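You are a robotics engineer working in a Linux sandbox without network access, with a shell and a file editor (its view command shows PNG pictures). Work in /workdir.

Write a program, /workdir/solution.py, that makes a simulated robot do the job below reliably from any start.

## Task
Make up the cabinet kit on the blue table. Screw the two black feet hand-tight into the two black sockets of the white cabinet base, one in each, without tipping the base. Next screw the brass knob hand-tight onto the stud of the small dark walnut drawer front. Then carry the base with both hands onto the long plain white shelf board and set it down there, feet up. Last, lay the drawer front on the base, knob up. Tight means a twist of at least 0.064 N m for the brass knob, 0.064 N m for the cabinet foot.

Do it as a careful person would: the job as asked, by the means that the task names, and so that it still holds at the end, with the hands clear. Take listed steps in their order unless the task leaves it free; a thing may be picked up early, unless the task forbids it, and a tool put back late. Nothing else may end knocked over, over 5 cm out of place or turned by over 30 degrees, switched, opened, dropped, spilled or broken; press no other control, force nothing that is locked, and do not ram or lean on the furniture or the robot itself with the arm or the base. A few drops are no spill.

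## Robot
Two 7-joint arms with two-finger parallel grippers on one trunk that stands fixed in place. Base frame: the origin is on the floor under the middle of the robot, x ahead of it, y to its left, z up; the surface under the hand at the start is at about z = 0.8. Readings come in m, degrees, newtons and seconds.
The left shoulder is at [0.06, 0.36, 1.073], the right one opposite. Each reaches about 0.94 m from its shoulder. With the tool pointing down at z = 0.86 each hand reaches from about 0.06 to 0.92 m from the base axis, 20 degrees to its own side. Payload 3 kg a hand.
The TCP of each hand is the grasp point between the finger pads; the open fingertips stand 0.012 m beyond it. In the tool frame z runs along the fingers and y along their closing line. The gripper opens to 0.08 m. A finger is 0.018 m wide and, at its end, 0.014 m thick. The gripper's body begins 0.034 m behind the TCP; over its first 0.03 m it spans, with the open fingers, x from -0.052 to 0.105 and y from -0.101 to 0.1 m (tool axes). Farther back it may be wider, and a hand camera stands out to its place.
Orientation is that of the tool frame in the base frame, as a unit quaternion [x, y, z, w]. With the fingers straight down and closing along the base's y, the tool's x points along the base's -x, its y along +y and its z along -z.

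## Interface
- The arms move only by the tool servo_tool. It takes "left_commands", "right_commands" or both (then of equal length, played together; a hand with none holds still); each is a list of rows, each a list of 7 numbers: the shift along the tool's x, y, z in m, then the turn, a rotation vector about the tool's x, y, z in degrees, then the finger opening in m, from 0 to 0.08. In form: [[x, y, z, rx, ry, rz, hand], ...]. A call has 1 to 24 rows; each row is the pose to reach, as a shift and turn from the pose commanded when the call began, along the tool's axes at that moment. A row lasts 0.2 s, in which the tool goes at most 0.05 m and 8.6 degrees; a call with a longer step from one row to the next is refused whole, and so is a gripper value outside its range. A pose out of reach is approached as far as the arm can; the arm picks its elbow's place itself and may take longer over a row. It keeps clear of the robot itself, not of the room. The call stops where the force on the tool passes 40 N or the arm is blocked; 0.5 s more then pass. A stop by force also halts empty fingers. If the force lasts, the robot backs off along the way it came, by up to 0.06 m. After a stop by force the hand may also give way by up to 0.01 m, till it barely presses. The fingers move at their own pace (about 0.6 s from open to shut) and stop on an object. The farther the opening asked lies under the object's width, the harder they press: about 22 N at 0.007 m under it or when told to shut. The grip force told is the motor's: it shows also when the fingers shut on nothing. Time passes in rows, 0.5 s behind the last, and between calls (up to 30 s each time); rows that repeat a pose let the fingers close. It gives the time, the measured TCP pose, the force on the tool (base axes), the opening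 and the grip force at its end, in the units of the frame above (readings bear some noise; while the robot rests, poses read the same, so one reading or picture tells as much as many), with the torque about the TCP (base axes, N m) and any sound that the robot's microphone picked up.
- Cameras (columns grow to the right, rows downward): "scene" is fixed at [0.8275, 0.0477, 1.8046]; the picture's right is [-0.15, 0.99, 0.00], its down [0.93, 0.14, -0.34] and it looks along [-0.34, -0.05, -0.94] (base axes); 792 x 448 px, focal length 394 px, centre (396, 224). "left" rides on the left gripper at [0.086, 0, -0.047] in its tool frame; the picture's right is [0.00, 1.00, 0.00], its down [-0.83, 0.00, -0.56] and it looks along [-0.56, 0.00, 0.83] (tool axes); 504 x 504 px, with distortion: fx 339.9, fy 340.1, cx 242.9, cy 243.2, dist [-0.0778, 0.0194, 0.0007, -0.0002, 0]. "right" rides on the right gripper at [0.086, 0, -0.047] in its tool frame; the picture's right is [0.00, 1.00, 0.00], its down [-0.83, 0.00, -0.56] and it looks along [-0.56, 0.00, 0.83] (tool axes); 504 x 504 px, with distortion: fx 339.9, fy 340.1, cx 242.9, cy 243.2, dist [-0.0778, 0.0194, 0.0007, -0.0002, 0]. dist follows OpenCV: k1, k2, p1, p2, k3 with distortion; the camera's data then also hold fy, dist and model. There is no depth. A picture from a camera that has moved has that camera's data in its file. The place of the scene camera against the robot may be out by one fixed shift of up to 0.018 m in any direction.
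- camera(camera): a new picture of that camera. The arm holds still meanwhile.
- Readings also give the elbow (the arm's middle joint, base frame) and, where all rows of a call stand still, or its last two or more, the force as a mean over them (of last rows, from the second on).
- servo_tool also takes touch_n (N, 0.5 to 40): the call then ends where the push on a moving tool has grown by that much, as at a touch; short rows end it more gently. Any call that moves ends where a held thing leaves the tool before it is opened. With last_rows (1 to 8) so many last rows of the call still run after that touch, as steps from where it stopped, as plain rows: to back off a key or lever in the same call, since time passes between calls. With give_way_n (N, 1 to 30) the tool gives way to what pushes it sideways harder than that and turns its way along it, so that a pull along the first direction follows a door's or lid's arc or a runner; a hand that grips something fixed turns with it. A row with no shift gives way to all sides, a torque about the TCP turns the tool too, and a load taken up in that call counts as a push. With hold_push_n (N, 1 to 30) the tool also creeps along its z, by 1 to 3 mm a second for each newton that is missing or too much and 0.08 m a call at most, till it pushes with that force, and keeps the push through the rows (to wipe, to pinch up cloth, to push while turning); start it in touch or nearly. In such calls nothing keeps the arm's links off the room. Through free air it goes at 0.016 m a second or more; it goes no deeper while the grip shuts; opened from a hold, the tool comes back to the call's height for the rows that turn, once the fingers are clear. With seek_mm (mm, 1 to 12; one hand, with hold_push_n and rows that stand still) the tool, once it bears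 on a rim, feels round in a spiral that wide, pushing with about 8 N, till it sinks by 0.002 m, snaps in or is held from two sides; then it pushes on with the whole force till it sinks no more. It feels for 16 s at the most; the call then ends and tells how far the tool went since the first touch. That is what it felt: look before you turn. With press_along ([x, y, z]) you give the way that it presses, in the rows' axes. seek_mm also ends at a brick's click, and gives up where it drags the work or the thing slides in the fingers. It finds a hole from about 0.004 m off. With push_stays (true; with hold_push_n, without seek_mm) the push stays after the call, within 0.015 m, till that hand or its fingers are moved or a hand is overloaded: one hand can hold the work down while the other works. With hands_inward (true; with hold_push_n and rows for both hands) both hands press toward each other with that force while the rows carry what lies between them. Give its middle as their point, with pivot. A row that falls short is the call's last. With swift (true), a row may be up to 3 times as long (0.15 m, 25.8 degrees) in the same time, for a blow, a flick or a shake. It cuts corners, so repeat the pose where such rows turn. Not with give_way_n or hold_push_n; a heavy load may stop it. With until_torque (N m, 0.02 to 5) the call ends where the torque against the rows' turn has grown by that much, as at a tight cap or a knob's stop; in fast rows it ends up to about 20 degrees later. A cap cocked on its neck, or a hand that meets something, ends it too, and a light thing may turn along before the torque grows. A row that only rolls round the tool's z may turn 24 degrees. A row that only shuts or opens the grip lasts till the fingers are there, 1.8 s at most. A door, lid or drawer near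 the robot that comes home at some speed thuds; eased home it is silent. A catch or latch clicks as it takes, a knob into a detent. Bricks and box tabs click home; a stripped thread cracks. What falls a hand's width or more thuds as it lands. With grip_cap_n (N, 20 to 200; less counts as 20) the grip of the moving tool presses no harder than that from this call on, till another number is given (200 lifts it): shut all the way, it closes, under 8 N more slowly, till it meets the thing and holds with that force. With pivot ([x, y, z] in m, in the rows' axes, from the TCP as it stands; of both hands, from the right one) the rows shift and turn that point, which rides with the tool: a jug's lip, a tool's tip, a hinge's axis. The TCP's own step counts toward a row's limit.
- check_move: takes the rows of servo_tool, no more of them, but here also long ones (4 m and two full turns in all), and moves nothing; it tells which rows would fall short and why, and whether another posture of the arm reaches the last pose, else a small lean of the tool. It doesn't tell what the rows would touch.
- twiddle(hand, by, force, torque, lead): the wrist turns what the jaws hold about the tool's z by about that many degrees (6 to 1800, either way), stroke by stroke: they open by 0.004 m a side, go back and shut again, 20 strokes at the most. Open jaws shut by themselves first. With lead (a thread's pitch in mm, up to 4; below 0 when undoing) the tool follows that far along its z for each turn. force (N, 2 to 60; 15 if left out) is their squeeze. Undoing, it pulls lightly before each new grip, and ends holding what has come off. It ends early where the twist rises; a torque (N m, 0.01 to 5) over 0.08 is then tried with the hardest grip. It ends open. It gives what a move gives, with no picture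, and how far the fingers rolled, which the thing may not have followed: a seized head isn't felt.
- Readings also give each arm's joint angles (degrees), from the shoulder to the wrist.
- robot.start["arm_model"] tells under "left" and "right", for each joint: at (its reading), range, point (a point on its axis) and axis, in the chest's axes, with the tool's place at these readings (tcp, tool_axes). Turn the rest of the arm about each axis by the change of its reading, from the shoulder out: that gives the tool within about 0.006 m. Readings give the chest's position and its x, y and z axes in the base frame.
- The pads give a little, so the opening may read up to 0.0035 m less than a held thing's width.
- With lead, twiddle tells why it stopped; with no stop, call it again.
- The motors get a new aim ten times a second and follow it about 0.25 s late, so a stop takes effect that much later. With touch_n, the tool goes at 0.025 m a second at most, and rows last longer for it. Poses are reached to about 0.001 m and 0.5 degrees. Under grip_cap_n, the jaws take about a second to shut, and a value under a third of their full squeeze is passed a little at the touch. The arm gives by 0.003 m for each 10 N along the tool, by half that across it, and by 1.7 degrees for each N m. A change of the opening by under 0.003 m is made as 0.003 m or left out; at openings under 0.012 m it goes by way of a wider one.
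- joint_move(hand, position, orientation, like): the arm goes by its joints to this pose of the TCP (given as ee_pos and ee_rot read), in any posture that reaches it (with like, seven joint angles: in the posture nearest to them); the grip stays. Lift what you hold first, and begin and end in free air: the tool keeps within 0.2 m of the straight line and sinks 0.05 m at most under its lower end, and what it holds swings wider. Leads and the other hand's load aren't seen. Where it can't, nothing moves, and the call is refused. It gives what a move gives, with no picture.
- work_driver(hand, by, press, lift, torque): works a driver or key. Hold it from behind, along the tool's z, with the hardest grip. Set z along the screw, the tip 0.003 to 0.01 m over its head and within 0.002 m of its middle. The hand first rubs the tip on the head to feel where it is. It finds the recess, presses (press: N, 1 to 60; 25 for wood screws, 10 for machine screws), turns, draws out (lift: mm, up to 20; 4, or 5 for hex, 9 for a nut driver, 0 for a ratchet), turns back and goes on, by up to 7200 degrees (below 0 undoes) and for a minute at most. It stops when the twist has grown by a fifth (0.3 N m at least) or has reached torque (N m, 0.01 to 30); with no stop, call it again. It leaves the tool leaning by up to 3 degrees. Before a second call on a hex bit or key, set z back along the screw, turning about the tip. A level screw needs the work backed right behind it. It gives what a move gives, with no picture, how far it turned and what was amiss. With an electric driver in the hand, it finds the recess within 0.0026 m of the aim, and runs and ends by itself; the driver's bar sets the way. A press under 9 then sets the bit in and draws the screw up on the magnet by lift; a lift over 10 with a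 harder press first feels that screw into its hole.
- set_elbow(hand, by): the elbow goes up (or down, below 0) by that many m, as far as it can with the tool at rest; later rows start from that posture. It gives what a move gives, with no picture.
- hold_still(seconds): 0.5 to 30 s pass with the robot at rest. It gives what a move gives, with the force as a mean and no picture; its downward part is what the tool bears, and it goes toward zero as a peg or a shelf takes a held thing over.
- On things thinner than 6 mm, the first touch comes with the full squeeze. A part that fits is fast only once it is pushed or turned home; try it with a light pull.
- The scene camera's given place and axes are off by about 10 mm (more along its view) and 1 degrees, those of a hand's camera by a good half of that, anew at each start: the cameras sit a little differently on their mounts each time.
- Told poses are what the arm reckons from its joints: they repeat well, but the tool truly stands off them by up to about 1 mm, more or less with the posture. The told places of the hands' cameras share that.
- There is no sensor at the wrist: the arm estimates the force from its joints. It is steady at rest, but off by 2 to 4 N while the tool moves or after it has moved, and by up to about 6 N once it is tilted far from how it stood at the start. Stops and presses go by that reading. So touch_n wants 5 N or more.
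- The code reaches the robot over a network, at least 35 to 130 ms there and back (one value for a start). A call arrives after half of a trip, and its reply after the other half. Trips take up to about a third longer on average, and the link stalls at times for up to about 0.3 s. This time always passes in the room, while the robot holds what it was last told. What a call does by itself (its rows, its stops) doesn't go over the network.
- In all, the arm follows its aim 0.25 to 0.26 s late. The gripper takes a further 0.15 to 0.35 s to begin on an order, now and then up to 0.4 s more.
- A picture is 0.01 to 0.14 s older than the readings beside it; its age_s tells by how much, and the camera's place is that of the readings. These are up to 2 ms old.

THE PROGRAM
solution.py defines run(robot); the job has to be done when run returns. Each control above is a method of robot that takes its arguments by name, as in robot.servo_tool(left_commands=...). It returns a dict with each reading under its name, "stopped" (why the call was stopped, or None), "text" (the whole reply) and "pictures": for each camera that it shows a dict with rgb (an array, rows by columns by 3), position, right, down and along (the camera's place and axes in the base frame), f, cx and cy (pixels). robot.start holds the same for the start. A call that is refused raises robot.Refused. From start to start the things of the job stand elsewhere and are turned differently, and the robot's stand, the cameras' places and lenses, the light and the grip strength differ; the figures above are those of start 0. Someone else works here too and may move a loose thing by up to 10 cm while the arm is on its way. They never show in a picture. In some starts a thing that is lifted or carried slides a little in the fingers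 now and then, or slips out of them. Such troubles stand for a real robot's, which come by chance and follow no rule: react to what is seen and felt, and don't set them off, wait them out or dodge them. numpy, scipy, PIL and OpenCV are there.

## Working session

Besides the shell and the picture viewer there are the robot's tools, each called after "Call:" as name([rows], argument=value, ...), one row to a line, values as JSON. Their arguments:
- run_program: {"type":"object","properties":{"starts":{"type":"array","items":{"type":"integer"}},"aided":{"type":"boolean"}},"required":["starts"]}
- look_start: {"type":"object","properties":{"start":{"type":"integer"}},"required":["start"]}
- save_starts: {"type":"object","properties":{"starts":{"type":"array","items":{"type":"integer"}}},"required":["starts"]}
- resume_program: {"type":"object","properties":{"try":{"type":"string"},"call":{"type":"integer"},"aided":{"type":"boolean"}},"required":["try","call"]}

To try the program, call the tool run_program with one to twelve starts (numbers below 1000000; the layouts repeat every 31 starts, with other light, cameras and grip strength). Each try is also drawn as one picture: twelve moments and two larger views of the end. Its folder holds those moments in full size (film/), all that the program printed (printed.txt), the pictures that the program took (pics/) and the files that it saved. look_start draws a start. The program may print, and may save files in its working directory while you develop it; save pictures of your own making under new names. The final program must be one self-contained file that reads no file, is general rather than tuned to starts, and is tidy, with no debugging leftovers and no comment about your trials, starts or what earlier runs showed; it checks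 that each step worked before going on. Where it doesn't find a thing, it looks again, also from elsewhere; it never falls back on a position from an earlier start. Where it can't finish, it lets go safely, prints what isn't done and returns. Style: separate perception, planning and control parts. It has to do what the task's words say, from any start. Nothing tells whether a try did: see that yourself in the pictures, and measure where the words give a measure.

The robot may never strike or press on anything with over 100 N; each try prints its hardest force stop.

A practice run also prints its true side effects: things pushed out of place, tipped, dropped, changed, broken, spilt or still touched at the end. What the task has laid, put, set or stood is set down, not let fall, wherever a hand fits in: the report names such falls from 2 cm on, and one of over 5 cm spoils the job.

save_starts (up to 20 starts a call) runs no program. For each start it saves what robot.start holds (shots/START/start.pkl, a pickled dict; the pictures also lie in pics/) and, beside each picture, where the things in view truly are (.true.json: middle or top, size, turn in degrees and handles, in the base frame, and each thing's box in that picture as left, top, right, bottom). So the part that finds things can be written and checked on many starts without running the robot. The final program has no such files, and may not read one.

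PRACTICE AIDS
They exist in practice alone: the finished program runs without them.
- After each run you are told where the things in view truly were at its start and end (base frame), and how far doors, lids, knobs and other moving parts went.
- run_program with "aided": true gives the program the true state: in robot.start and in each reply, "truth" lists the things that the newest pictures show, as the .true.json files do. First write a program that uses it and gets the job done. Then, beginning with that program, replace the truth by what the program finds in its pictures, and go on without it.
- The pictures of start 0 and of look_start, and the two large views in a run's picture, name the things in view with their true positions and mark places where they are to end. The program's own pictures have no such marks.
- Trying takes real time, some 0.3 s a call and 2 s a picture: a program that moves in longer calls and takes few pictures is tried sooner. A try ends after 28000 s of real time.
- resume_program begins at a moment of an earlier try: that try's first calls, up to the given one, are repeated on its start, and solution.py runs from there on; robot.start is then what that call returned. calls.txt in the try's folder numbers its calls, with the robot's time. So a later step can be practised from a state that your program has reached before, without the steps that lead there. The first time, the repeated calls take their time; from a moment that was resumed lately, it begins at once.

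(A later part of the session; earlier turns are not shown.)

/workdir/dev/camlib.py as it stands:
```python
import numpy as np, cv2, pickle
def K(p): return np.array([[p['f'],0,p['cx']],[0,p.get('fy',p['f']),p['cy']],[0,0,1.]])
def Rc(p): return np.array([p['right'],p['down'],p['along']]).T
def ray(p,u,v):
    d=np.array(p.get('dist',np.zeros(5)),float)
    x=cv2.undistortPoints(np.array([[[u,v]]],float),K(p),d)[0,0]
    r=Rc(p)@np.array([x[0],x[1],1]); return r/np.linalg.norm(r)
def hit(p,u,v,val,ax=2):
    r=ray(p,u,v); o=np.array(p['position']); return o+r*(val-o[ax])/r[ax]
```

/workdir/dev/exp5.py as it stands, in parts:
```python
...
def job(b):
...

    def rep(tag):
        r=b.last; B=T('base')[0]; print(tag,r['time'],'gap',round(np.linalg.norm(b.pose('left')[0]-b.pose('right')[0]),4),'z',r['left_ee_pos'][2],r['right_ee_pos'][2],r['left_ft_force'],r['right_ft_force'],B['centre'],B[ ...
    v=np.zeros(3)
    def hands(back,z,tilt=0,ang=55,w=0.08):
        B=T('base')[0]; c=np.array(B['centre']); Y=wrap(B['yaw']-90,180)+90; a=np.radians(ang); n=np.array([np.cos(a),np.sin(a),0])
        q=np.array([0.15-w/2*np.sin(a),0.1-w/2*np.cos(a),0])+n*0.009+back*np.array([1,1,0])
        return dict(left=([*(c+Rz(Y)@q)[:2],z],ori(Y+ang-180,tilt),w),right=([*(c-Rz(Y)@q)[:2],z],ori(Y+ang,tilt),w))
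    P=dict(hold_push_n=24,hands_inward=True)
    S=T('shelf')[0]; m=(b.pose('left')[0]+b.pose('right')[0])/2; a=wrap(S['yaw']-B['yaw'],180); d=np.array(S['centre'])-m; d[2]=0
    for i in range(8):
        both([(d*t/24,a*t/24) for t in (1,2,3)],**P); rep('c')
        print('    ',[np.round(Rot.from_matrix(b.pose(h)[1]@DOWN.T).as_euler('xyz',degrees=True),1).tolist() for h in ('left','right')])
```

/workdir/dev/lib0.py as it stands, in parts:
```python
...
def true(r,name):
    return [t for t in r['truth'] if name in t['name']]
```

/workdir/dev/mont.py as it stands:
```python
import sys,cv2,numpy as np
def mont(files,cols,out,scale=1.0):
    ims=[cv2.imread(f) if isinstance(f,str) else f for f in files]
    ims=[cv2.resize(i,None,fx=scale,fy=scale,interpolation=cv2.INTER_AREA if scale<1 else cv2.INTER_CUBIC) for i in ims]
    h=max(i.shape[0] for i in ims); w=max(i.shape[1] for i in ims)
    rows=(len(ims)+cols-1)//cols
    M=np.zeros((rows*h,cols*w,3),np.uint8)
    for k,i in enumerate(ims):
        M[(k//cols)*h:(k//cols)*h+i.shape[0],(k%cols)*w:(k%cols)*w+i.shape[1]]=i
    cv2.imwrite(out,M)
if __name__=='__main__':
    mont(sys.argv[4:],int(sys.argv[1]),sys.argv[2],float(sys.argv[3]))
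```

Call:
resume_program(try="014_start1", call=167, aided=true)

```text
start 1: the program ran to its end; ended at 244 s after 8 calls; force stops 0; side effects: cabinet foot is still touched; picture: runs/015_start1/film.png
truly, at the start (base frame, m): upturned cabinet base middle [0.75, 0.0, 0.815], turned -180.0 degrees; walnut drawer front middle [0.794, 0.313, 0.809], turned -164.0 degrees; white cabinet shelf middle [0.389, -0.003, 0.808], turned 83.0 degrees; brass knob middle [0.7, 0.2, 0.814], turned 90.0 degrees; cabinet foot middle [0.68, -0.2, 0.839], turned 90.0 degrees; meter power button middle [0.67, 0.415, 0.836], slid to -0.0 (shut 0.0, open 0.003); moisture meter middle [0.641, 0.415, 0.814], turned 90.0 degrees; nail batten middle [0.39, 0.42, 0.819], turned 92.0 degrees; cabinet foot middle [0.83, -0.2, 0.839], turned 90.0 degrees; driver direction slider middle [0.561, 0.566, 0.853], slid to 0.01 (shut 0.0, open 0.02); cordless driver middle [0.58, 0.587, 0.83], turned 90.0 degrees; cordless driver battery middle [0.688, 0.57, 0.83], turned 90.0 degrees
truly, at the end (base frame, m): upturned cabinet base middle [0.453, 0.027, 0.831], turned 38.0 degrees; walnut drawer front middle [0.755, 0.312, 0.809], turned -178.0 degrees; white cabinet shelf middle [0.389, -0.003, 0.808], turned 83.0 degrees; cabinet foot middle [0.382, -0.029, 0.885], turned -136.0 degrees; cabinet foot middle [0.524, 0.082, 0.885], turned 128.0 degrees; nail batten middle [0.39, 0.42, 0.819], turned 92.0 degrees; rubber mallet middle [0.305, 0.61, 0.829], turned -90.0 degrees
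truly, parts that move: meter power button slides from 0 (shut) to 3 (open) mm: -0 at the start, -0 to -0 on the way, -0 at the end; driver direction slider slides from 0 (shut) to 20 (open) mm: 10 at the start, 10 to 10 on the way, 10 at the end; third castor fork turns from 0 (shut) to 360 (open) degrees: 0 at the start, 0 to 0 on the way, 0 at the end; third castor wheel turns from 0 (shut) to 360 (open) degrees: -0 at the start, -0 to -0 on the way, -0 at the end; second castor fork turns from 0 (shut) to 360 (open) degrees: 0 at the start, 0 to 0 on the way, 0 at the end; second castor wheel turns from 0 (shut) to 360 (open) degrees: -0 at the start, -0 to -0 on the way, -0 at the end
c 235.8 gap 0.3074 z 0.8432 0.8516 [-13.2, 32.2, -3.4] [15.8, -32.3, -1.9] [0.726, -0.022, 0.844] 78.0 [0.825, 0.863] [269.0, 174.0] None
     [[-0.3, 0.9, -46.2], [0.2, 1.0, 132.1]]
c 236.9 gap 0.3165 z 0.8436 0.8529 [-12.1, 29.7, -4.6] [15.0, -28.6, -2.8] [0.675, -0.015, 0.844] 79.0 [0.825, 0.863] [270.0, 175.0] None
     [[-0.3, 1.0, -45.4], [0.3, 0.9, 133.1]]
c 238.1 gap 0.3262 z 0.8433 0.8535 [-13.4, 31.8, -4.6] [15.9, -27.2, -1.6] [0.625, -0.007, 0.843] 79.0 [0.825, 0.862] [269.0, 174.0] None
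     [[-0.3, 1.3, -44.4], [0.3, 0.8, 134.1]]
c 239.3 gap 0.3056 z 0.8489 0.8554 [1.6, 0.3, 0.3] [2.7, 0.4, 1.7] [0.578, -0.013, 0.827] 79.0 [0.8, 0.854] [174.0, 270.0] None
     [[0.0, 0.0, -44.3], [0.1, -0.2, 135.7]]
c 240.6 gap 0.2782 z 0.8492 0.8557 [0.9, 0.9, 0.4] [3.5, -0.7, 2.4] [0.556, -0.004, 0.831] 73.0 [0.814, 0.847] [174.0, 269.0] None
     [[0.0, -0.1, -43.2], [-0.0, -0.6, 136.7]]
c 241.7 gap 0.2543 z 0.8495 0.8548 [1.2, 0.7, 0.7] [0.6, 0.8, 2.1] [0.524, 0.008, 0.831] 62.0 [0.816, 0.846] [174.0, 270.0] None
     [[0.0, -0.1, -42.6], [0.1, -0.3, 137.3]]
c 243.1 gap 0.2235 z 0.8504 0.8547 [1.8, 1.2, 1.3] [1.4, -0.9, 2.0] [0.489, 0.018, 0.831] 50.0 [0.816, 0.846] [174.0, 270.0] None
     [[0.0, 0.0, -41.6], [0.1, -0.5, 138.2]]
c 244.3 gap 0.1944 z 0.8505 0.8543 [1.3, -0.5, -0.3] [2.1, 0.1, 2.3] [0.453, 0.027, 0.831] 38.0 [0.816, 0.846] [174.0, 270.0] None
     [[0.1, -0.1, -41.1], [-0.1, -0.1, 138.8]]
```

```bash
cd /workdir; sed -i "s/^    P=dict(hold_push_n=24,hands_inward=True)/    P=dict(hold_push_n=24,hands_inward=True); b.open={'left':0.08,'right':0.08}; b.rep('left'); b.rep('right')/; s/for h in ('left','right')\])$/for h in ('left','right')],b.last['left_gripper_width'],b.last['right_gripper_width'],b.last['left_joint angles'])/" dev/exp5.py; cat dev/lib0.py dev/exp5.py > solution.py
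```

```text
(no output)
```

Call:
resume_program(try="014_start1", call=167, aided=true)

```text
start 1: the program ran to its end; ended at 244 s after 8 calls; force stops 0; side effects: foot panel is still touched; picture: runs/016_start1/film.png
truly, at the start (base frame, m): upturned cabinet base middle [0.75, 0.0, 0.815], turned -180.0 degrees; walnut drawer front middle [0.794, 0.313, 0.809], turned -164.0 degrees; white cabinet shelf middle [0.389, -0.003, 0.808], turned 83.0 degrees; brass knob middle [0.7, 0.2, 0.814], turned 90.0 degrees; cabinet foot middle [0.68, -0.2, 0.839], turned 90.0 degrees; meter power button middle [0.67, 0.415, 0.836], slid to -0.0 (shut 0.0, open 0.003); moisture meter middle [0.641, 0.415, 0.814], turned 90.0 degrees; nail batten middle [0.39, 0.42, 0.819], turned 92.0 degrees; cabinet foot middle [0.83, -0.2, 0.839], turned 90.0 degrees; driver direction slider middle [0.561, 0.566, 0.853], slid to 0.01 (shut 0.0, open 0.02); cordless driver middle [0.58, 0.587, 0.83], turned 90.0 degrees; cordless driver battery middle [0.688, 0.57, 0.83], turned 90.0 degrees
truly, at the end (base frame, m): upturned cabinet base middle [0.389, -0.002, 0.846], turned 84.0 degrees; walnut drawer front middle [0.755, 0.312, 0.809], turned -178.0 degrees; white cabinet shelf middle [0.389, -0.003, 0.808], turned 83.0 degrees; cabinet foot middle [0.377, -0.089, 0.903], turned -90.0 degrees; cabinet foot middle [0.397, 0.089, 0.897], turned 174.0 degrees; nail batten middle [0.39, 0.42, 0.819], turned 92.0 degrees; rubber mallet middle [0.305, 0.61, 0.829], turned -90.0 degrees; moisture meter middle [0.641, 0.415, 0.814], turned 90.0 degrees
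truly, parts that move: meter power button slides from 0 (shut) to 3 (open) mm: -0 at the start, -0 to -0 on the way, -0 at the end; driver direction slider slides from 0 (shut) to 20 (open) mm: 10 at the start, 10 to 10 on the way, 10 at the end; third castor fork turns from 0 (shut) to 360 (open) degrees: 0 at the start, 0 to 0 on the way, 0 at the end; third castor wheel turns from 0 (shut) to 360 (open) degrees: -0 at the start, -0 to -0 on the way, -0 at the end; second castor fork turns from 0 (shut) to 360 (open) degrees: 0 at the start, 0 to 0 on the way, 0 at the end; second castor wheel turns from 0 (shut) to 360 (open) degrees: -0 at the start, -0 to -0 on the way, -0 at the end
 t 234.6 left [0.7189, 0.1086, 0.8464] [ -0.3   0.7 -47.1] F [-8.6, 21.2, -3.9] T [-0.06, 0.44, -0.34] w 0.0801 g 0.5 stop None
 t 234.6 right [0.8304, -0.1665, 0.851] [  0.2   0.5 132.4] F [13.3, -21.6, -3.1] T [0.05, 0.26, 0.21] w 0.0799 g 2.1 stop None
c 235.8 gap 0.2972 z 0.8453 0.8508 [-9.5, 23.3, -2.6] [13.2, -23.7, -3.2] [0.727, -0.026, 0.845] 78.0 [0.828, 0.863] [174.0, 269.0] None
     [[-0.4, 0.6, -46.7], [-0.0, 0.4, 132.9]] 0.0801 0.0801 [13.3, 36.5, 9.8, 101.2, -8.4, 43.7, -19.2]
c 236.9 gap 0.2967 z 0.8461 0.8528 [-9.0, 24.1, -3.7] [12.1, -23.1, -3.8] [0.679, -0.023, 0.847] 79.0 [0.828, 0.865] [174.0, 269.0] None
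     [[-0.5, 1.0, -45.4], [0.1, 0.7, 134.1]] 0.0801 0.0801 [13.9, 29.8, 10.3, 112.8, -8.0, 39.2, -16.2]
c 238.1 gap 0.2969 z 0.8442 0.8522 [-8.9, 24.3, -3.8] [11.8, -20.9, -2.0] [0.63, -0.02, 0.845] 80.0 [0.826, 0.865] [174.0, 270.0] None
     [[-0.6, 0.9, -44.7], [0.1, 0.6, 134.7]] 0.0801 0.0801 [14.3, 24.0, 11.1, 123.3, -7.5, 34.2, -14.0]
c 239.3 gap 0.2967 z 0.8439 0.8542 [-8.8, 23.4, -3.5] [13.4, -21.8, -1.6] [0.582, -0.017, 0.846] 81.0 [0.825, 0.867] [174.0, 270.0] None
     [[-0.5, 0.9, -43.7], [-0.0, 0.7, 135.7]] 0.0801 0.0801 [15.5, 18.4, 11.9, 132.9, -7.0, 30.2, -10.8]
c 240.4 gap 0.2968 z 0.843 0.8535 [-8.5, 23.2, -4.1] [12.1, -21.4, -2.1] [0.534, -0.014, 0.845] 82.0 [0.824, 0.866] [174.0, 270.0] None
     [[-0.5, 0.8, -42.8], [-0.1, 0.3, 136.5]] 0.0801 0.0801 [16.6, 13.1, 13.0, 141.8, -6.0, 26.4, -8.2]
c 241.6 gap 0.297 z 0.8432 0.8542 [-8.1, 21.2, -3.2] [9.9, -20.0, -2.9] [0.486, -0.01, 0.846] 82.0 [0.824, 0.867] [174.0, 269.0] None
     [[-0.5, 0.7, -42.3], [-0.3, 0.1, 137.1]] 0.0801 0.0799 [17.9, 7.9, 14.7, 150.1, -4.2, 23.2, -6.0]
c 242.8 gap 0.2966 z 0.8421 0.8557 [-8.4, 20.7, -3.3] [10.6, -19.5, -2.9] [0.437, -0.006, 0.846] 83.0 [0.823, 0.869] [174.0, 269.0] None
     [[-0.7, 1.0, -41.5], [-0.0, 0.4, 137.9]] 0.0801 0.0801 [19.8, 2.7, 17.1, 157.9, -0.4, 20.5, -4.1]
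c 244.1 gap 0.2968 z 0.8417 0.8567 [-8.5, 19.2, -4.2] [10.3, -20.0, -3.1] [0.389, -0.002, 0.846] 84.0 [0.822, 0.87] [174.0, 270.0] None
     [[-0.7, 1.0, -40.9], [-0.2, 0.3, 138.7]] 0.0801 0.0801 [23.1, -2.4, 19.7, 164.9, 5.0, 18.3, -2.8]
```

```bash
cd /workdir; cat > dev/colors.py <<'E'
import sys,json; sys.path.insert(0,'/workdir/dev')
from camlib import *
from collections import defaultdict
np.set_printoptions(precision=2,suppress=True)
def proj(p,X):
    x=(np.atleast_2d(X)-p['position'])@Rc(p)
    return cv2.projectPoints(x,np.zeros(3),np.zeros(3),K(p),np.array(p.get('dist',np.zeros(5)),float))[0][:,0]
D=defaultdict(list); fs=[]
for i in range(31):
    s=pickle.load(open(f'shots/{i}/start.pkl','rb'))
    for c,p in s['pictures'].items():
        if c!='scene': fs.append([p['f'],p['cx'],p['cy'],p['dist'][0],p['rgb'].shape[0]])
        im=cv2.blur(p['rgb'].astype(float),(3,3))
        for t in json.load(open(f'shots/{i}/pics/000_{c}.true.json'))['things']:
            pts=[]
            if 'base' in t['name']: pts=[('white',[*t['centre'][:2],.818])]
            if 'walnut' in t['name']: pts=[('walnut',np.array([*t['centre'][:2],.818])+[0,0.015,0])]
            if 'foot' in t['name']: pts=[('foot',[*t['centre'][:2],.878]),('table',np.array([*t['centre'][:2],.8])+[0,-.1,0])]
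            if 'brass' in t['name'] and c!='scene': pts=[('brass',[*t['centre'][:2],.82])]
            for n,X in pts:
                u,v=proj(p,np.array(X,float))[0].astype(int)
                if 3<u<im.shape[1]-3 and 3<v<(340 if c!='scene' else 440):
                    r,g,b=im[v,u]+6; D[n,c=='scene'].append([g,np.log(r/b),np.log(g/np.sqrt(r*b))])
for k,v in sorted(D.items()):
    q=np.percentile(v,[0,10,50,90,100],axis=0); print(k,len(v),'G',q[:,0].round(),'R/B',q[:,1],'G/RB',q[:,2])
print(np.min(fs,0),np.max(fs,0))
E
python3 dev/colors.py; python3 dev/mont.py 8 dev/m.png 0.45 $(ls runs/009_start1/pics/*.png | grep -v "000_\|scene" | head -32)
```

```text
('brass', False) 31 G [ 64.  77. 128. 222. 225.] R/B [0.17 0.69 0.91 1.05 1.2 ] G/RB [0.05 0.22 0.25 0.29 0.31]
('foot', False) 30 G [63. 66. 76. 84. 86.] R/B [-0.11 -0.05 -0.    0.06  0.12] G/RB [-0.03 -0.02 -0.    0.01  0.02]
('foot', True) 61 G [ 39.  69.  82.  93. 167.] R/B [-0.22 -0.1  -0.01  0.04  0.08] G/RB [-0.02 -0.02 -0.01  0.01  0.03]
('table', False) 48 G [121. 135. 145. 156. 164.] R/B [-0.33 -0.3  -0.25 -0.2  -0.12] G/RB [-0.04 -0.02 -0.01  0.    0.01]
('table', True) 59 G [105. 144. 163. 177. 194.] R/B [-0.35 -0.3  -0.24 -0.15  0.02] G/RB [-0.02 -0.02 -0.01 -0.    0.  ]
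('walnut', False) 17 G [ 73.  75.  89.  98. 109.] R/B [0.17 0.19 0.28 0.4  0.48] G/RB [-0.05 -0.05 -0.03 -0.02 -0.01]
('walnut', True) 31 G [ 68.  73.  82.  98. 108.] R/B [-0.14  0.22  0.33  0.4   0.45] G/RB [-0.05 -0.04 -0.03 -0.02 -0.01]
('white', False) 41 G [164. 178. 194. 213. 227.] R/B [-0.08 -0.02  0.01  0.08  0.18] G/RB [-0.02 -0.    0.01  0.02  0.03]
('white', True) 31 G [193. 201. 216. 232. 253.] R/B [-0.09 -0.04  0.01  0.05  0.08] G/RB [-0.   -0.    0.01  0.02  0.02]
[339.9  242.9  243.2   -0.08 504.  ] [339.9  242.9  243.2   -0.08 504.  ]
```

View /workdir/dev/m.png

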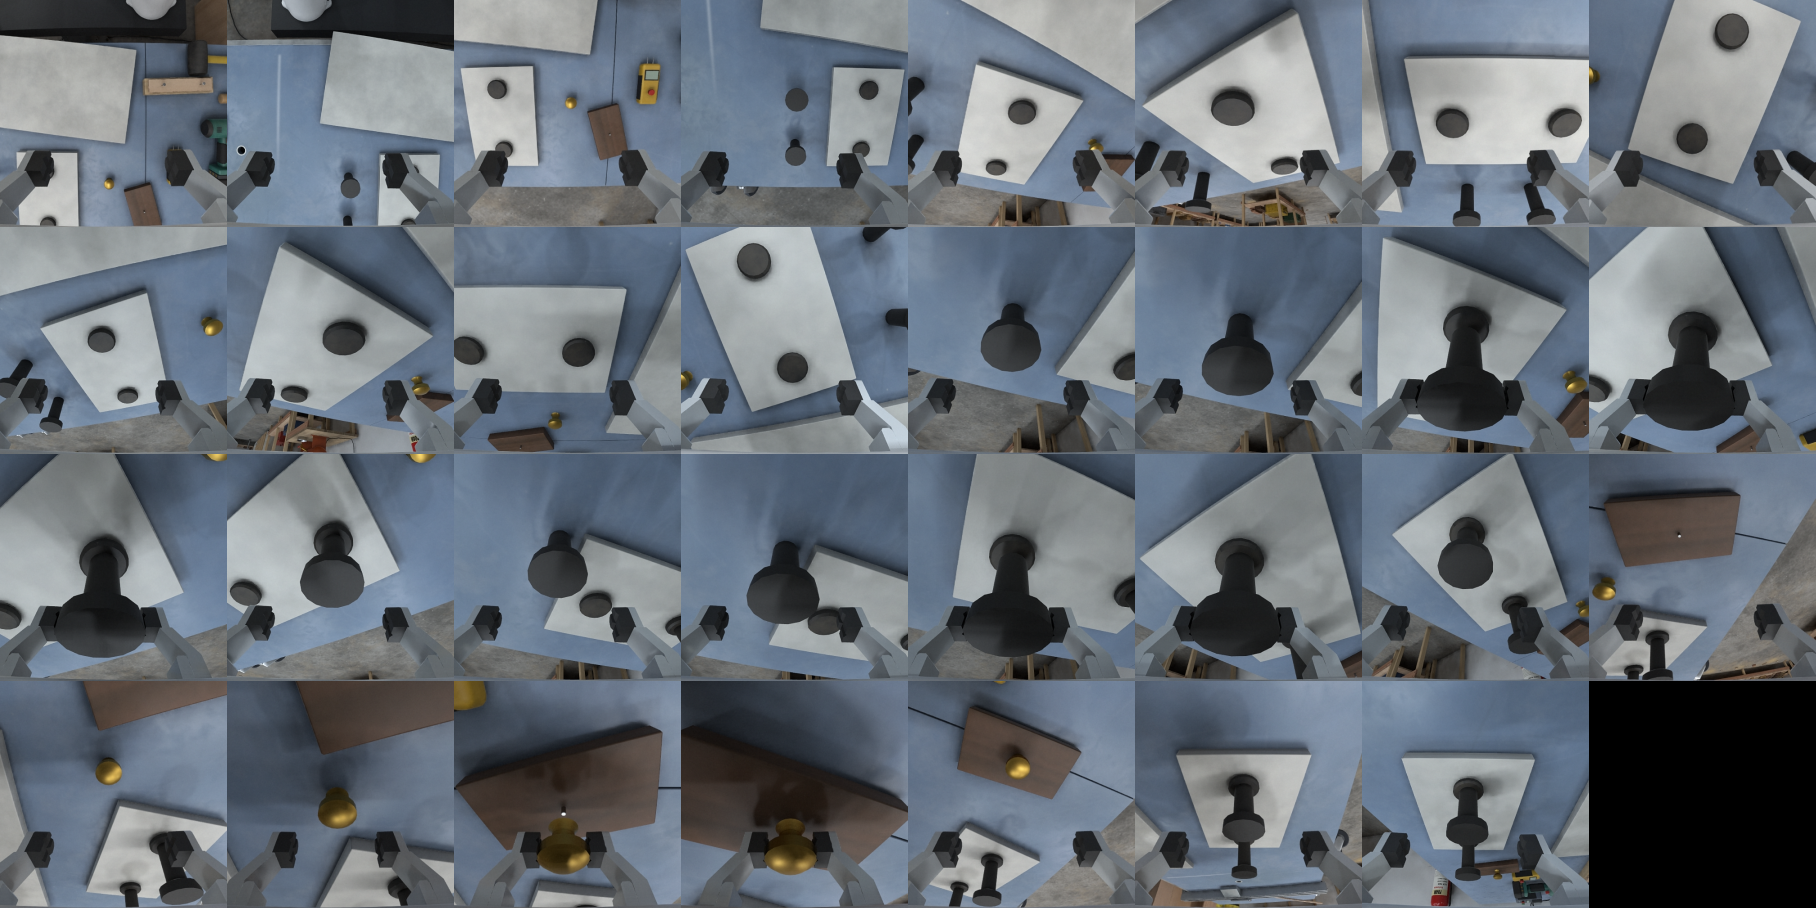

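```bash
cd /workdir; mkdir -p src; cat > src/a_head.py <<'E'
"""Make up the cabinet kit: feet into the base, knob onto the drawer front,
base onto the shelf with both hands, drawer front onto the base.

The file has five parts: geometry and the kit's shapes, perception, planning,
control, and the job. Lengths are in m, angles in degrees, forces in N.
"""
from dataclasses import dataclass, field
from itertools import product

import cv2
import numpy as np
from scipy import ndimage
from scipy.spatial import ConvexHull
from scipy.spatial.transform import Rotation

# =============================================================================
# Geometry and the kit's shapes
# =============================================================================

UP = np.array([0.0, 0.0, 1.0])
HANDS = ("left", "right")


def turn(vector):
    """Rotation matrix of a rotation vector in degrees."""
    return Rotation.from_rotvec(np.array(vector, float), degrees=True).as_matrix()


def turn_vector(matrix):
    return Rotation.from_matrix(matrix).as_rotvec(degrees=True)


def wrap(angle, period=360.0):
    return (angle + period / 2) % period - period / 2


def heading(vector):
    return float(np.degrees(np.arctan2(vector[1], vector[0])))


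def direction(angle):
    return turn(UP * angle)[:, 0]


def at_height(point, z):
    return np.array([point[0], point[1], z])


def apart(a, b):
    """Distance of points as seen from above."""
    return np.linalg.norm(np.asarray(a)[..., :2] - np.asarray(b)[..., :2], axis=-1)


def lean_of(axis):
    """The level rotation vector that takes the vertical to this axis."""
    hinge = np.cross(UP, axis)
    size = np.linalg.norm(hinge)
    angle = np.degrees(np.arctan2(size, axis[2]))
    return hinge / size * angle if size > 1e-9 else np.array([angle, 0.0, 0.0])


@dataclass(eq=False)
class Pose:
    p: np.ndarray
    R: np.ndarray = field(default_factory=lambda: np.eye(3))

    def apply(self, points):
        return np.asarray(points) @ self.R.T + self.p

    def __matmul__(self, other):
        return Pose(self.apply(other.p), self.R @ other.R)

    def inverse(self):
        return Pose(-self.R.T @ self.p, self.R.T)

    def shifted(self, by):
        return Pose(self.p + by, self.R)

    def at(self, z):
        return Pose(at_height(self.p, z), self.R)

    @property
    def axis(self):
        return self.R[:, 2]

    @property
    def yaw(self):
        return heading(self.R[:, 0])

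    @property
    def tilt(self):
        return float(np.linalg.norm(lean_of(self.axis)))


def level_pose(point, z, yaw=0.0):
    return Pose(at_height(point, z), turn(UP * yaw))


class Piece:
    """A convex solid of one colour, with sample points along its edges."""

    def __init__(self, vertices, colour, spacing, edges_above=-1.0):
        self.vertices, self.colour = np.array(vertices, float), colour
        hull = ConvexHull(self.vertices)
        self.planes = np.unique(hull.equations.round(7), axis=0)
        samples = []
        for face, neighbours in enumerate(hull.neighbors):
            for other in neighbours[neighbours > face]:
                first, second = hull.equations[[face, other], :3]
                a, b = self.vertices[np.intersect1d(hull.simplices[face], hull.simplices[other])]
                if first @ second > 0.9999 or min(a[2], b[2]) < edges_above:
                    continue
                length = np.linalg.norm(b - a)
                count = max(1, round(length / spacing))
                samples += [(a + (b - a) * (k + 0.5) / count, (b - a) / length, first, second)
                            for k in range(count)]
        self.points, self.tangents, self.face_a, self.face_b = np.swapaxes(samples, 0, 1)

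    def crossed_by(self, eye, rays, until):
        """Which of the lines eye + t * ray, with 0 < t < until, pass through the solid."""
        slope = rays @ self.planes[:, :3].T
        slope[slope == 0] = 1e-12
        t = -(self.planes[:, :3] @ eye + self.planes[:, 3] + 1e-4) / slope
        enters = np.where(slope < 0, t, 0).max(axis=1)
        leaves = np.where(slope > 0, t, until).min(axis=1)
        return enters < np.minimum(leaves, until)


def slab(size, colour, spacing):
    """A board. Only its top edges are used: the lower ones lie in its own shadow."""
    corners = np.array(list(product((-0.5, 0.5), (-0.5, 0.5), (0, 1)))) * size
    return [Piece(corners, colour, spacing, edges_above=size[2] / 2)]


def lathe(profile, colour, spacing, origin=(0, 0, 0)):
    """A round part, from (radius, height) pairs, bottom first."""
    circle = np.array([direction(angle) for angle in range(0, 360, 10)])
    rings = [circle * radius + UP * z + origin for radius, z in profile]
    return [Piece(np.vstack([low, high]), colour, spacing)
            for low, high in zip(rings, rings[1:]) if high[0, 2] > low[0, 2]]


def vertices_of(shape):
    return np.vstack([piece.vertices for piece in shape])


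TABLE_Z = 0.8
SHELF_SIZE = np.array([0.55, 0.30, 0.016])
BASE_SIZE = np.array([0.30, 0.20, 0.018])
FRONT_SIZE = np.array([0.16, 0.09, 0.018])
SOCKET_RADIUS = 0.025
SOCKETS = np.array([[0.09, 0, 0.03], [-0.09, 0, 0.03]])   # their tops, on the base
STUD_FOOT, STUD_TIP = UP * 0.018, UP * 0.024              # on the drawer front
SOCKET_PROFILE = [(SOCKET_RADIUS, -0.012), (SOCKET_RADIUS, 0)]
FOOT_PROFILE = [(0.014, 0), (0.014, 0.064), (0.0278, 0.064), (0.0278, 0.078)]
KNOB_PROFILE = [(0.011, 0), (0.008, 0.005), (0.008, 0.011), (0.016, 0.016), (0.016, 0.022),
                (0.009, 0.027), (0.001, 0.029)]

SHELF_SHAPE = slab(SHELF_SIZE, "white", 0.012)
BASE_SHAPE = slab(BASE_SIZE, "white", 0.008) + [
    piece for socket in SOCKETS for piece in lathe(SOCKET_PROFILE, "black", 0.003, socket)]
FRONT_SHAPE = slab(FRONT_SIZE, "walnut", 0.004)
FITTED_FOOT_SHAPES = [lathe(FOOT_PROFILE, "black", 0.004, socket) for socket in SOCKETS]
FITTED_KNOB_SHAPE = lathe(KNOB_PROFILE, "brass", 0.002, STUD_FOOT)


@dataclass(eq=False)
class Part:
    """A kind of screw-on part. Its frame has the origin under it and z along its axis."""
    name: str
    hand: str
    shape: list
    width: float        # of the head, by which it is held
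    head: float         # height of the head's middle
    opening: float      # of the fingers round the head
    pitch: float        # of the thread
    seat_push: float    # keeps the board from turning until the twist is well over hand-tight
    lying_tilt: float   # of its axis when it lies on its side


FOOT = Part("foot", "right", lathe(FOOT_PROFILE, "black", 0.004), 0.056, 0.071, 0.08, 0.003, 4, 79)
KNOB = Part("knob", "left", lathe(KNOB_PROFILE, "brass", 0.002), 0.032, 0.019, 0.052, 0.002, 13, 75)
THREAD_TURN = 540.0     # from where a thread takes to its seat

E
cat > src/b_perception.py <<'E'

# =============================================================================
# Perception
# =============================================================================

# How far a fit may stray from its guess: x, y, z in m, then turns about them in degrees.
STANDING = (0.05, 0.05, 1e-5, 1e-3, 1e-3, 1e-3)
UPRIGHT = (0.05, 0.05, 0.02, 1e-3, 1e-3, 1e-3)
FLAT = (0.05, 0.05, 1e-5, 1e-3, 1e-3, 20)
LEVEL = (0.05, 0.05, 0.02, 1e-3, 1e-3, 20)
FREE = (0.05, 0.05, 0.02, 30, 30, 30)
MOUNT_PLAY = (0.005, 0.005, 0.005, 0.7, 0.7, 0.7)

COARSE = (24, 16, 12, 8, 5, 3, 2.5, 2.5)      # edge search ranges of a fit's rounds, px
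FINE = (10, 6, 4, 2.5, 2.5, 2.5)

CELL = 0.004                                   # of the maps of the table
MAP_X, MAP_Y = np.arange(0.10, 1.08, CELL), np.arange(-0.62, 0.62, CELL)
MAP_XY = np.stack(np.meshgrid(MAP_X, MAP_Y, indexing="ij"), axis=-1)


def map_index(points):
    points = np.asarray(points)
    return tuple(np.clip(np.rint((points[..., k] - axis[0]) / CELL).astype(int), 0, len(axis) - 1)
                 for k, axis in enumerate((MAP_X, MAP_Y)))


class Camera:
    """What has been learnt of a hand camera: the error of its mount, and its colour cast."""

    TABLE_COLOUR = np.array([126.0, 145.0, 167.0])

    def __init__(self):
        self.mount = Pose(np.zeros(3))
        self.calibrated = False
        self.gains = None

    def balance(self, rgb):
        """The first picture sets the gains: its commonest bluish colour is the table."""
        if self.gains is None:
            pixels = cv2.blur(rgb, (7, 7))[::3, ::3].reshape(-1, 3)
            pixels = pixels[pixels[:, 1] > 60]
            warmth = np.log((pixels[:, 0] + 1) / (pixels[:, 2] + 1))
            table = pixels[np.abs(warmth - np.percentile(warmth, 15)) < 0.08]
            self.gains = (self.TABLE_COLOUR / np.median(table, axis=0)).astype(np.float32)
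        return rgb * self.gains


class View:
    """A hand camera's picture, undistorted and sorted into the colours of the kit."""

    def __init__(self, picture, camera, tool, opening):
        self.camera, self.tool = camera, tool
        axes = np.array([picture["right"], picture["down"], picture["along"]]).T
        self.told = Pose(np.array(picture["position"]), Rotation.from_matrix(axes).as_matrix())
        self.f, self.centre = picture["f"], np.array([picture["cx"], picture["cy"]])
        pinhole = np.array([[self.f, 0, picture["cx"]], [0, self.f, picture["cy"]], [0, 0, 1]])
        lens = pinhole.copy()
        lens[1, 1] = picture.get("fy", self.f)
        rgb = cv2.undistort(np.asarray(picture["rgb"], np.float32), lens,
                            np.array(picture.get("dist", np.zeros(5)), float), None, pinhole)
        self.rgb = camera.balance(rgb)
        self.clear = self._beside_fingers(opening)
        self._sort_colours()

    @property
    def pose(self):
        return self.told @ self.camera.mount

    def _beside_fingers(self, opening):
        margin = 0.001 if self.camera.calibrated else 0.008
        sections = [(0.012, -0.001, 0.014), (-0.009, -0.001, 0.015), (-0.04, 0.006, 0.03)]
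        clear = np.ones(self.rgb.shape[:2], np.uint8)
        for side, stretch in product((-1, 1), (sections[:2], sections[1:])):
            corners = [(x * (0.01 + margin), side * (opening / 2 + y), z + margin)
                       for z, inner, outer in stretch
                       for y in (inner - margin, outer + margin) for x in (-1, 1)]
            pixels = self.project(self.tool.apply(corners)).astype(np.int32)
            cv2.fillConvexPoly(clear, cv2.convexHull(pixels), 0)
        clear[:3] = clear[-24:] = clear[:, :3] = clear[:, -3:] = 0
        return clear.astype(np.float32)

    def _sort_colours(self):
        """masks tell where each colour is; contrasts fall sharply at that colour's outline."""
        red, green, blue = cv2.split(cv2.GaussianBlur(self.rgb, (0, 0), 0.8) + 6)
        warmth, yellow = np.log(red / blue), np.log(green / np.sqrt(red * blue))
        brass = (warmth > 0.3) & (yellow > 0.07)
        table = (warmth < -0.14) & (green > 42) & (np.abs(yellow) < 0.08)
        walnut = (warmth > 0.1) & (yellow < 0.05) & (green < 140) & (red > 1.08 * green)
        grey = ~(brass | table | walnut) & (warmth < 0.25)
        masks = dict(brass=brass, table=table, walnut=walnut,
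                     black=grey & (green < 108), white=grey & (green > 92))
        self.masks = {name: mask * self.clear for name, mask in masks.items()}
        self.contrasts = dict(white=red, black=-blue, walnut=2 * (red - blue) - 0.3 * blue,
                              brass=2 * (green - blue))

    def project(self, points):
        local = self.pose.inverse().apply(points)
        return self.centre + self.f * local[..., :2] / np.maximum(local[..., 2:], 1e-4)

    def on_level(self, pixel, z):
        """The point at height z that a pixel shows."""
        pose = self.pose
        ray = pose.R @ np.append((np.asarray(pixel) - self.centre) / self.f, 1)
        return pose.p + ray * (z - pose.p[2]) / ray[2]

    def pixels_per_metre(self, point):
        return self.f / max(self.pose.inverse().apply(point)[2], 1e-3)


def sample(image, pixels):
    return ndimage.map_coordinates(image, [pixels[..., 1], pixels[..., 0]], order=1)


def outline(view, shape, pose):
    """Yield for each piece its colour, its visible outline points and their normals in the picture."""
    eye = pose.inverse().apply(view.pose.p)
    for piece in shape:
        rays = piece.points - eye
        chosen = np.flatnonzero(np.sum(rays * piece.face_a, 1) * np.sum(rays * piece.face_b, 1) < 0)
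        for other in shape:
            if other is not piece and len(chosen):
                until = np.inf if other.colour == piece.colour else 0.999
                chosen = chosen[~other.crossed_by(eye, rays[chosen], until)]
        outward = np.cross(piece.tangents[chosen], rays[chosen])
        outward *= np.sign(np.sum(outward * (piece.face_a + piece.face_b)[chosen], 1))[:, None]
        normals = (outward @ pose.R.T @ view.pose.R)[:, :2]
        normals /= np.linalg.norm(normals, axis=1, keepdims=True) + 1e-12
        points = pose.apply(piece.points[chosen])
        seen = sample(view.clear, view.project(points)) > 0.99
        if seen.any():
            yield piece.colour, points[seen], normals[seen]


def edge_offsets(view, colour, points, normals, span):
    """How many px outward of each outline point the colour's edge lies; NaN where there is none."""
    steps = np.arange(-span - 2, span + 2.01, 0.5)
    pixels = view.project(points)[:, None] + steps[:, None] * normals[:, None]
    contrast, mask = sample(view.contrasts[colour], pixels), sample(view.masks[colour], pixels)
    fall = contrast[:, 2:-4] - contrast[:, 4:-2]
    before, here, after = fall[:, :-2], fall[:, 1:-1], fall[:, 2:]
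    steps = steps[4:-4]
    merit = (here * (here >= before) * (here > after) * mask[:, :-8] * (1 - 0.7 * mask[:, 8:])
             * sample(view.clear, pixels[:, 8:]) * (1 - 0.5 * np.abs(steps) / span))
    best = np.arange(len(points)), merit.argmax(axis=1)
    bend = np.maximum(2 * here[best] - before[best] - after[best], 1e-6)
    offsets = steps[best[1]] + 0.25 * (after[best] - before[best]) / bend
    return np.where(merit[best] > 2.5, offsets, np.nan)


def edge_equations(views, shape, pose, span):
    """The edge offsets of all views, and how they change with the pose and with the camera's mount."""
    offsets, slopes = [np.zeros(0)], [np.zeros((0, 12))]
    for view in views:
        camera = view.pose
        for colour, points, normals in outline(view, shape, pose):
            local = camera.inverse().apply(points)
            depth = local[:, 2:]
            inward = -np.sum(normals * local[:, :2], 1, keepdims=True) / depth
            by_local = view.f / depth * np.hstack([normals, inward])
            by_world = by_local @ camera.R.T
            offsets.append(edge_offsets(view, colour, points, normals, span))
            slopes.append(np.hstack([by_world, np.radians(np.cross(points - pose.p, by_world)),
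                                     -by_local, -np.radians(np.cross(local, by_local))]))
    return np.concatenate(offsets), np.vstack(slopes)


def difference(pose, origin):
    return np.concatenate([pose.p - origin.p, turn_vector(pose.R @ origin.R.T)])


def fit(views, shape, guess, play, spans=COARSE, camera=None):
    """Move a shape till its outline lies on the pictures' edges; with camera, its mount too.

    Returns the pose and the share of the outline that the pictures bear out.
    """
    pose = guess
    play = np.array(play + MOUNT_PLAY if camera else play)
    for span in spans:
        offsets, slopes = edge_equations(views, shape, pose, span)
        found = np.isfinite(offsets)
        if found.sum() < 10:
            return pose, 0.0
        offsets, slopes = offsets[found], slopes[found, :len(play)] * play
        strayed = difference(pose, guess)
        if camera:
            strayed = np.concatenate([strayed, difference(camera.mount, Pose(np.zeros(3)))])
        step = np.zeros(len(play))
        for scale in (span, span / 2, span / 4, span / 4):
            weighted = slopes.T / (1 + ((offsets - slopes @ step) / scale) ** 2)
            step = np.linalg.solve(weighted @ slopes + np.eye(len(play)),
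                                   weighted @ offsets - strayed / play)
        step *= play
        pose = Pose(pose.p + step[:3], turn(step[3:6]) @ pose.R)
        if camera:
            camera.mount = camera.mount @ Pose(step[6:9], turn(step[9:]))
    offsets, _ = edge_equations(views, shape, pose, spans[-1])
    return pose, float(np.sum(np.abs(offsets) < 0.7 * spans[-1]) / max(len(offsets), 20))

E
cat > dev/off.py <<'E'
import sys,pickle,time,glob; sys.path.insert(0,'/workdir/dev')
import numpy as np
np.set_printoptions(precision=4,suppress=True,linewidth=170)
for f in sorted(glob.glob('/workdir/src/[a-e]_*.py')): exec(compile(open(f).read(),f,'exec'))
from mont import mont
def mkview(s,cams):
    h=list(s['pictures'])[0]
    return View(s['pictures'][h],cams[h],Pose(np.array(s[h+'_ee_pos']),Rotation.from_quat(s[h+'_ee_rot']).as_matrix()),s[h+'_gripper_width'])
def tp(s,name):
    return [level_pose(t['centre'],t['foot_top_z'][0],t['yaw']) for t in s['truth'] if name in t['name']]
def draw(v,items=(),sc=1):
    im=np.clip(v.rgb[...,::-1]*(0.6+0.4*v.clear[...,None]),0,255).astype(np.uint8); im=cv2.resize(im,None,fx=sc,fy=sc,interpolation=cv2.INTER_CUBIC)
    for shape,pose in items:
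        for c,P,N in outline(v,shape,pose):
            for u in v.project(P): cv2.circle(im,tuple(np.rint((u+.5)*sc-.5).astype(int).tolist()),1,(0,0,255),-1)
    return im
def classes(v):
    im=np.full(v.rgb.shape,(200,0,200),np.uint8)
    for n,c in dict(table=(200,120,60),white=(255,255,255),black=(0,0,0),walnut=(30,60,140),brass=(0,220,255)).items(): im[v.masks[n]>0]=c
    im[(v.masks['white']*v.masks['black'])>0]=128
    return im
E
cat > dev/t1.py <<'E'
from off import *
S=pickle.load(open('/workdir/runs/009_start1/shots.pkl','rb'))
cams={h:Camera() for h in HANDS}
V=[mkview(s,cams) for s in S]
print([c.gains for c in cams.values()])
for h,idx in (('left',[2,4,5,6,7]),('right',[3,8,9,10,11])):
    t=time.time(); g=tp(S[4],'base')[0]
    p,q=fit([V[i] for i in idx],BASE_SHAPE,g,LEVEL,COARSE+(2.5,2.5),cams[h]); cams[h].calibrated=True
    print(h,p.p,p.yaw,q,cams[h].mount.p,turn_vector(cams[h].mount.R),time.time()-t)
    for i in idx:
        o,_=edge_equations([V[i]],BASE_SHAPE[:1],p,2.5); o2,_=edge_equations([V[i]],BASE_SHAPE[1:],p,2.5)
        print('  ',i,np.round([np.nanmean(o),np.nanstd(o),np.nanmean(o2),np.nanstd(o2)],2),(fit([V[i]],BASE_SHAPE,p,FLAT,FINE)[0].p-g.p)*1000)
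V=[mkview(s,cams) for s in S]
ims=[]
for i in (2,5,12,14,20,24,25,26):
    it=[(BASE_SHAPE,p) for p in tp(S[i],'base')]+[(FOOT.shape,p) for p in tp(S[i],'foot')]+[(KNOB.shape,p) for p in tp(S[i],'knob')]+[(FRONT_SHAPE,p) for p in tp(S[i],'drawer')]
    ims+=[draw(V[i],it),classes(V[i])]
mont(ims,4,'/workdir/dev/m.png',0.8)
E
cd dev; python3 t1.py
```

```text
Traceback (most recent call last):
  File "/workdir/dev/t1.py", line 4, in <module>
    V=[mkview(s,cams) for s in S]
       ~~~~~~^^^^^^^^
  File "/workdir/dev/off.py", line 8, in mkview
    return View(s['pictures'][h],cams[h],Pose(np.array(s[h+'_ee_pos']),Rotation.from_quat(s[h+'_ee_rot']).as_matrix()),s[h+'_gripper_width'])
                                                       ~^^^^^^^^^^^^^
KeyError: 'left_ee_pos'
```

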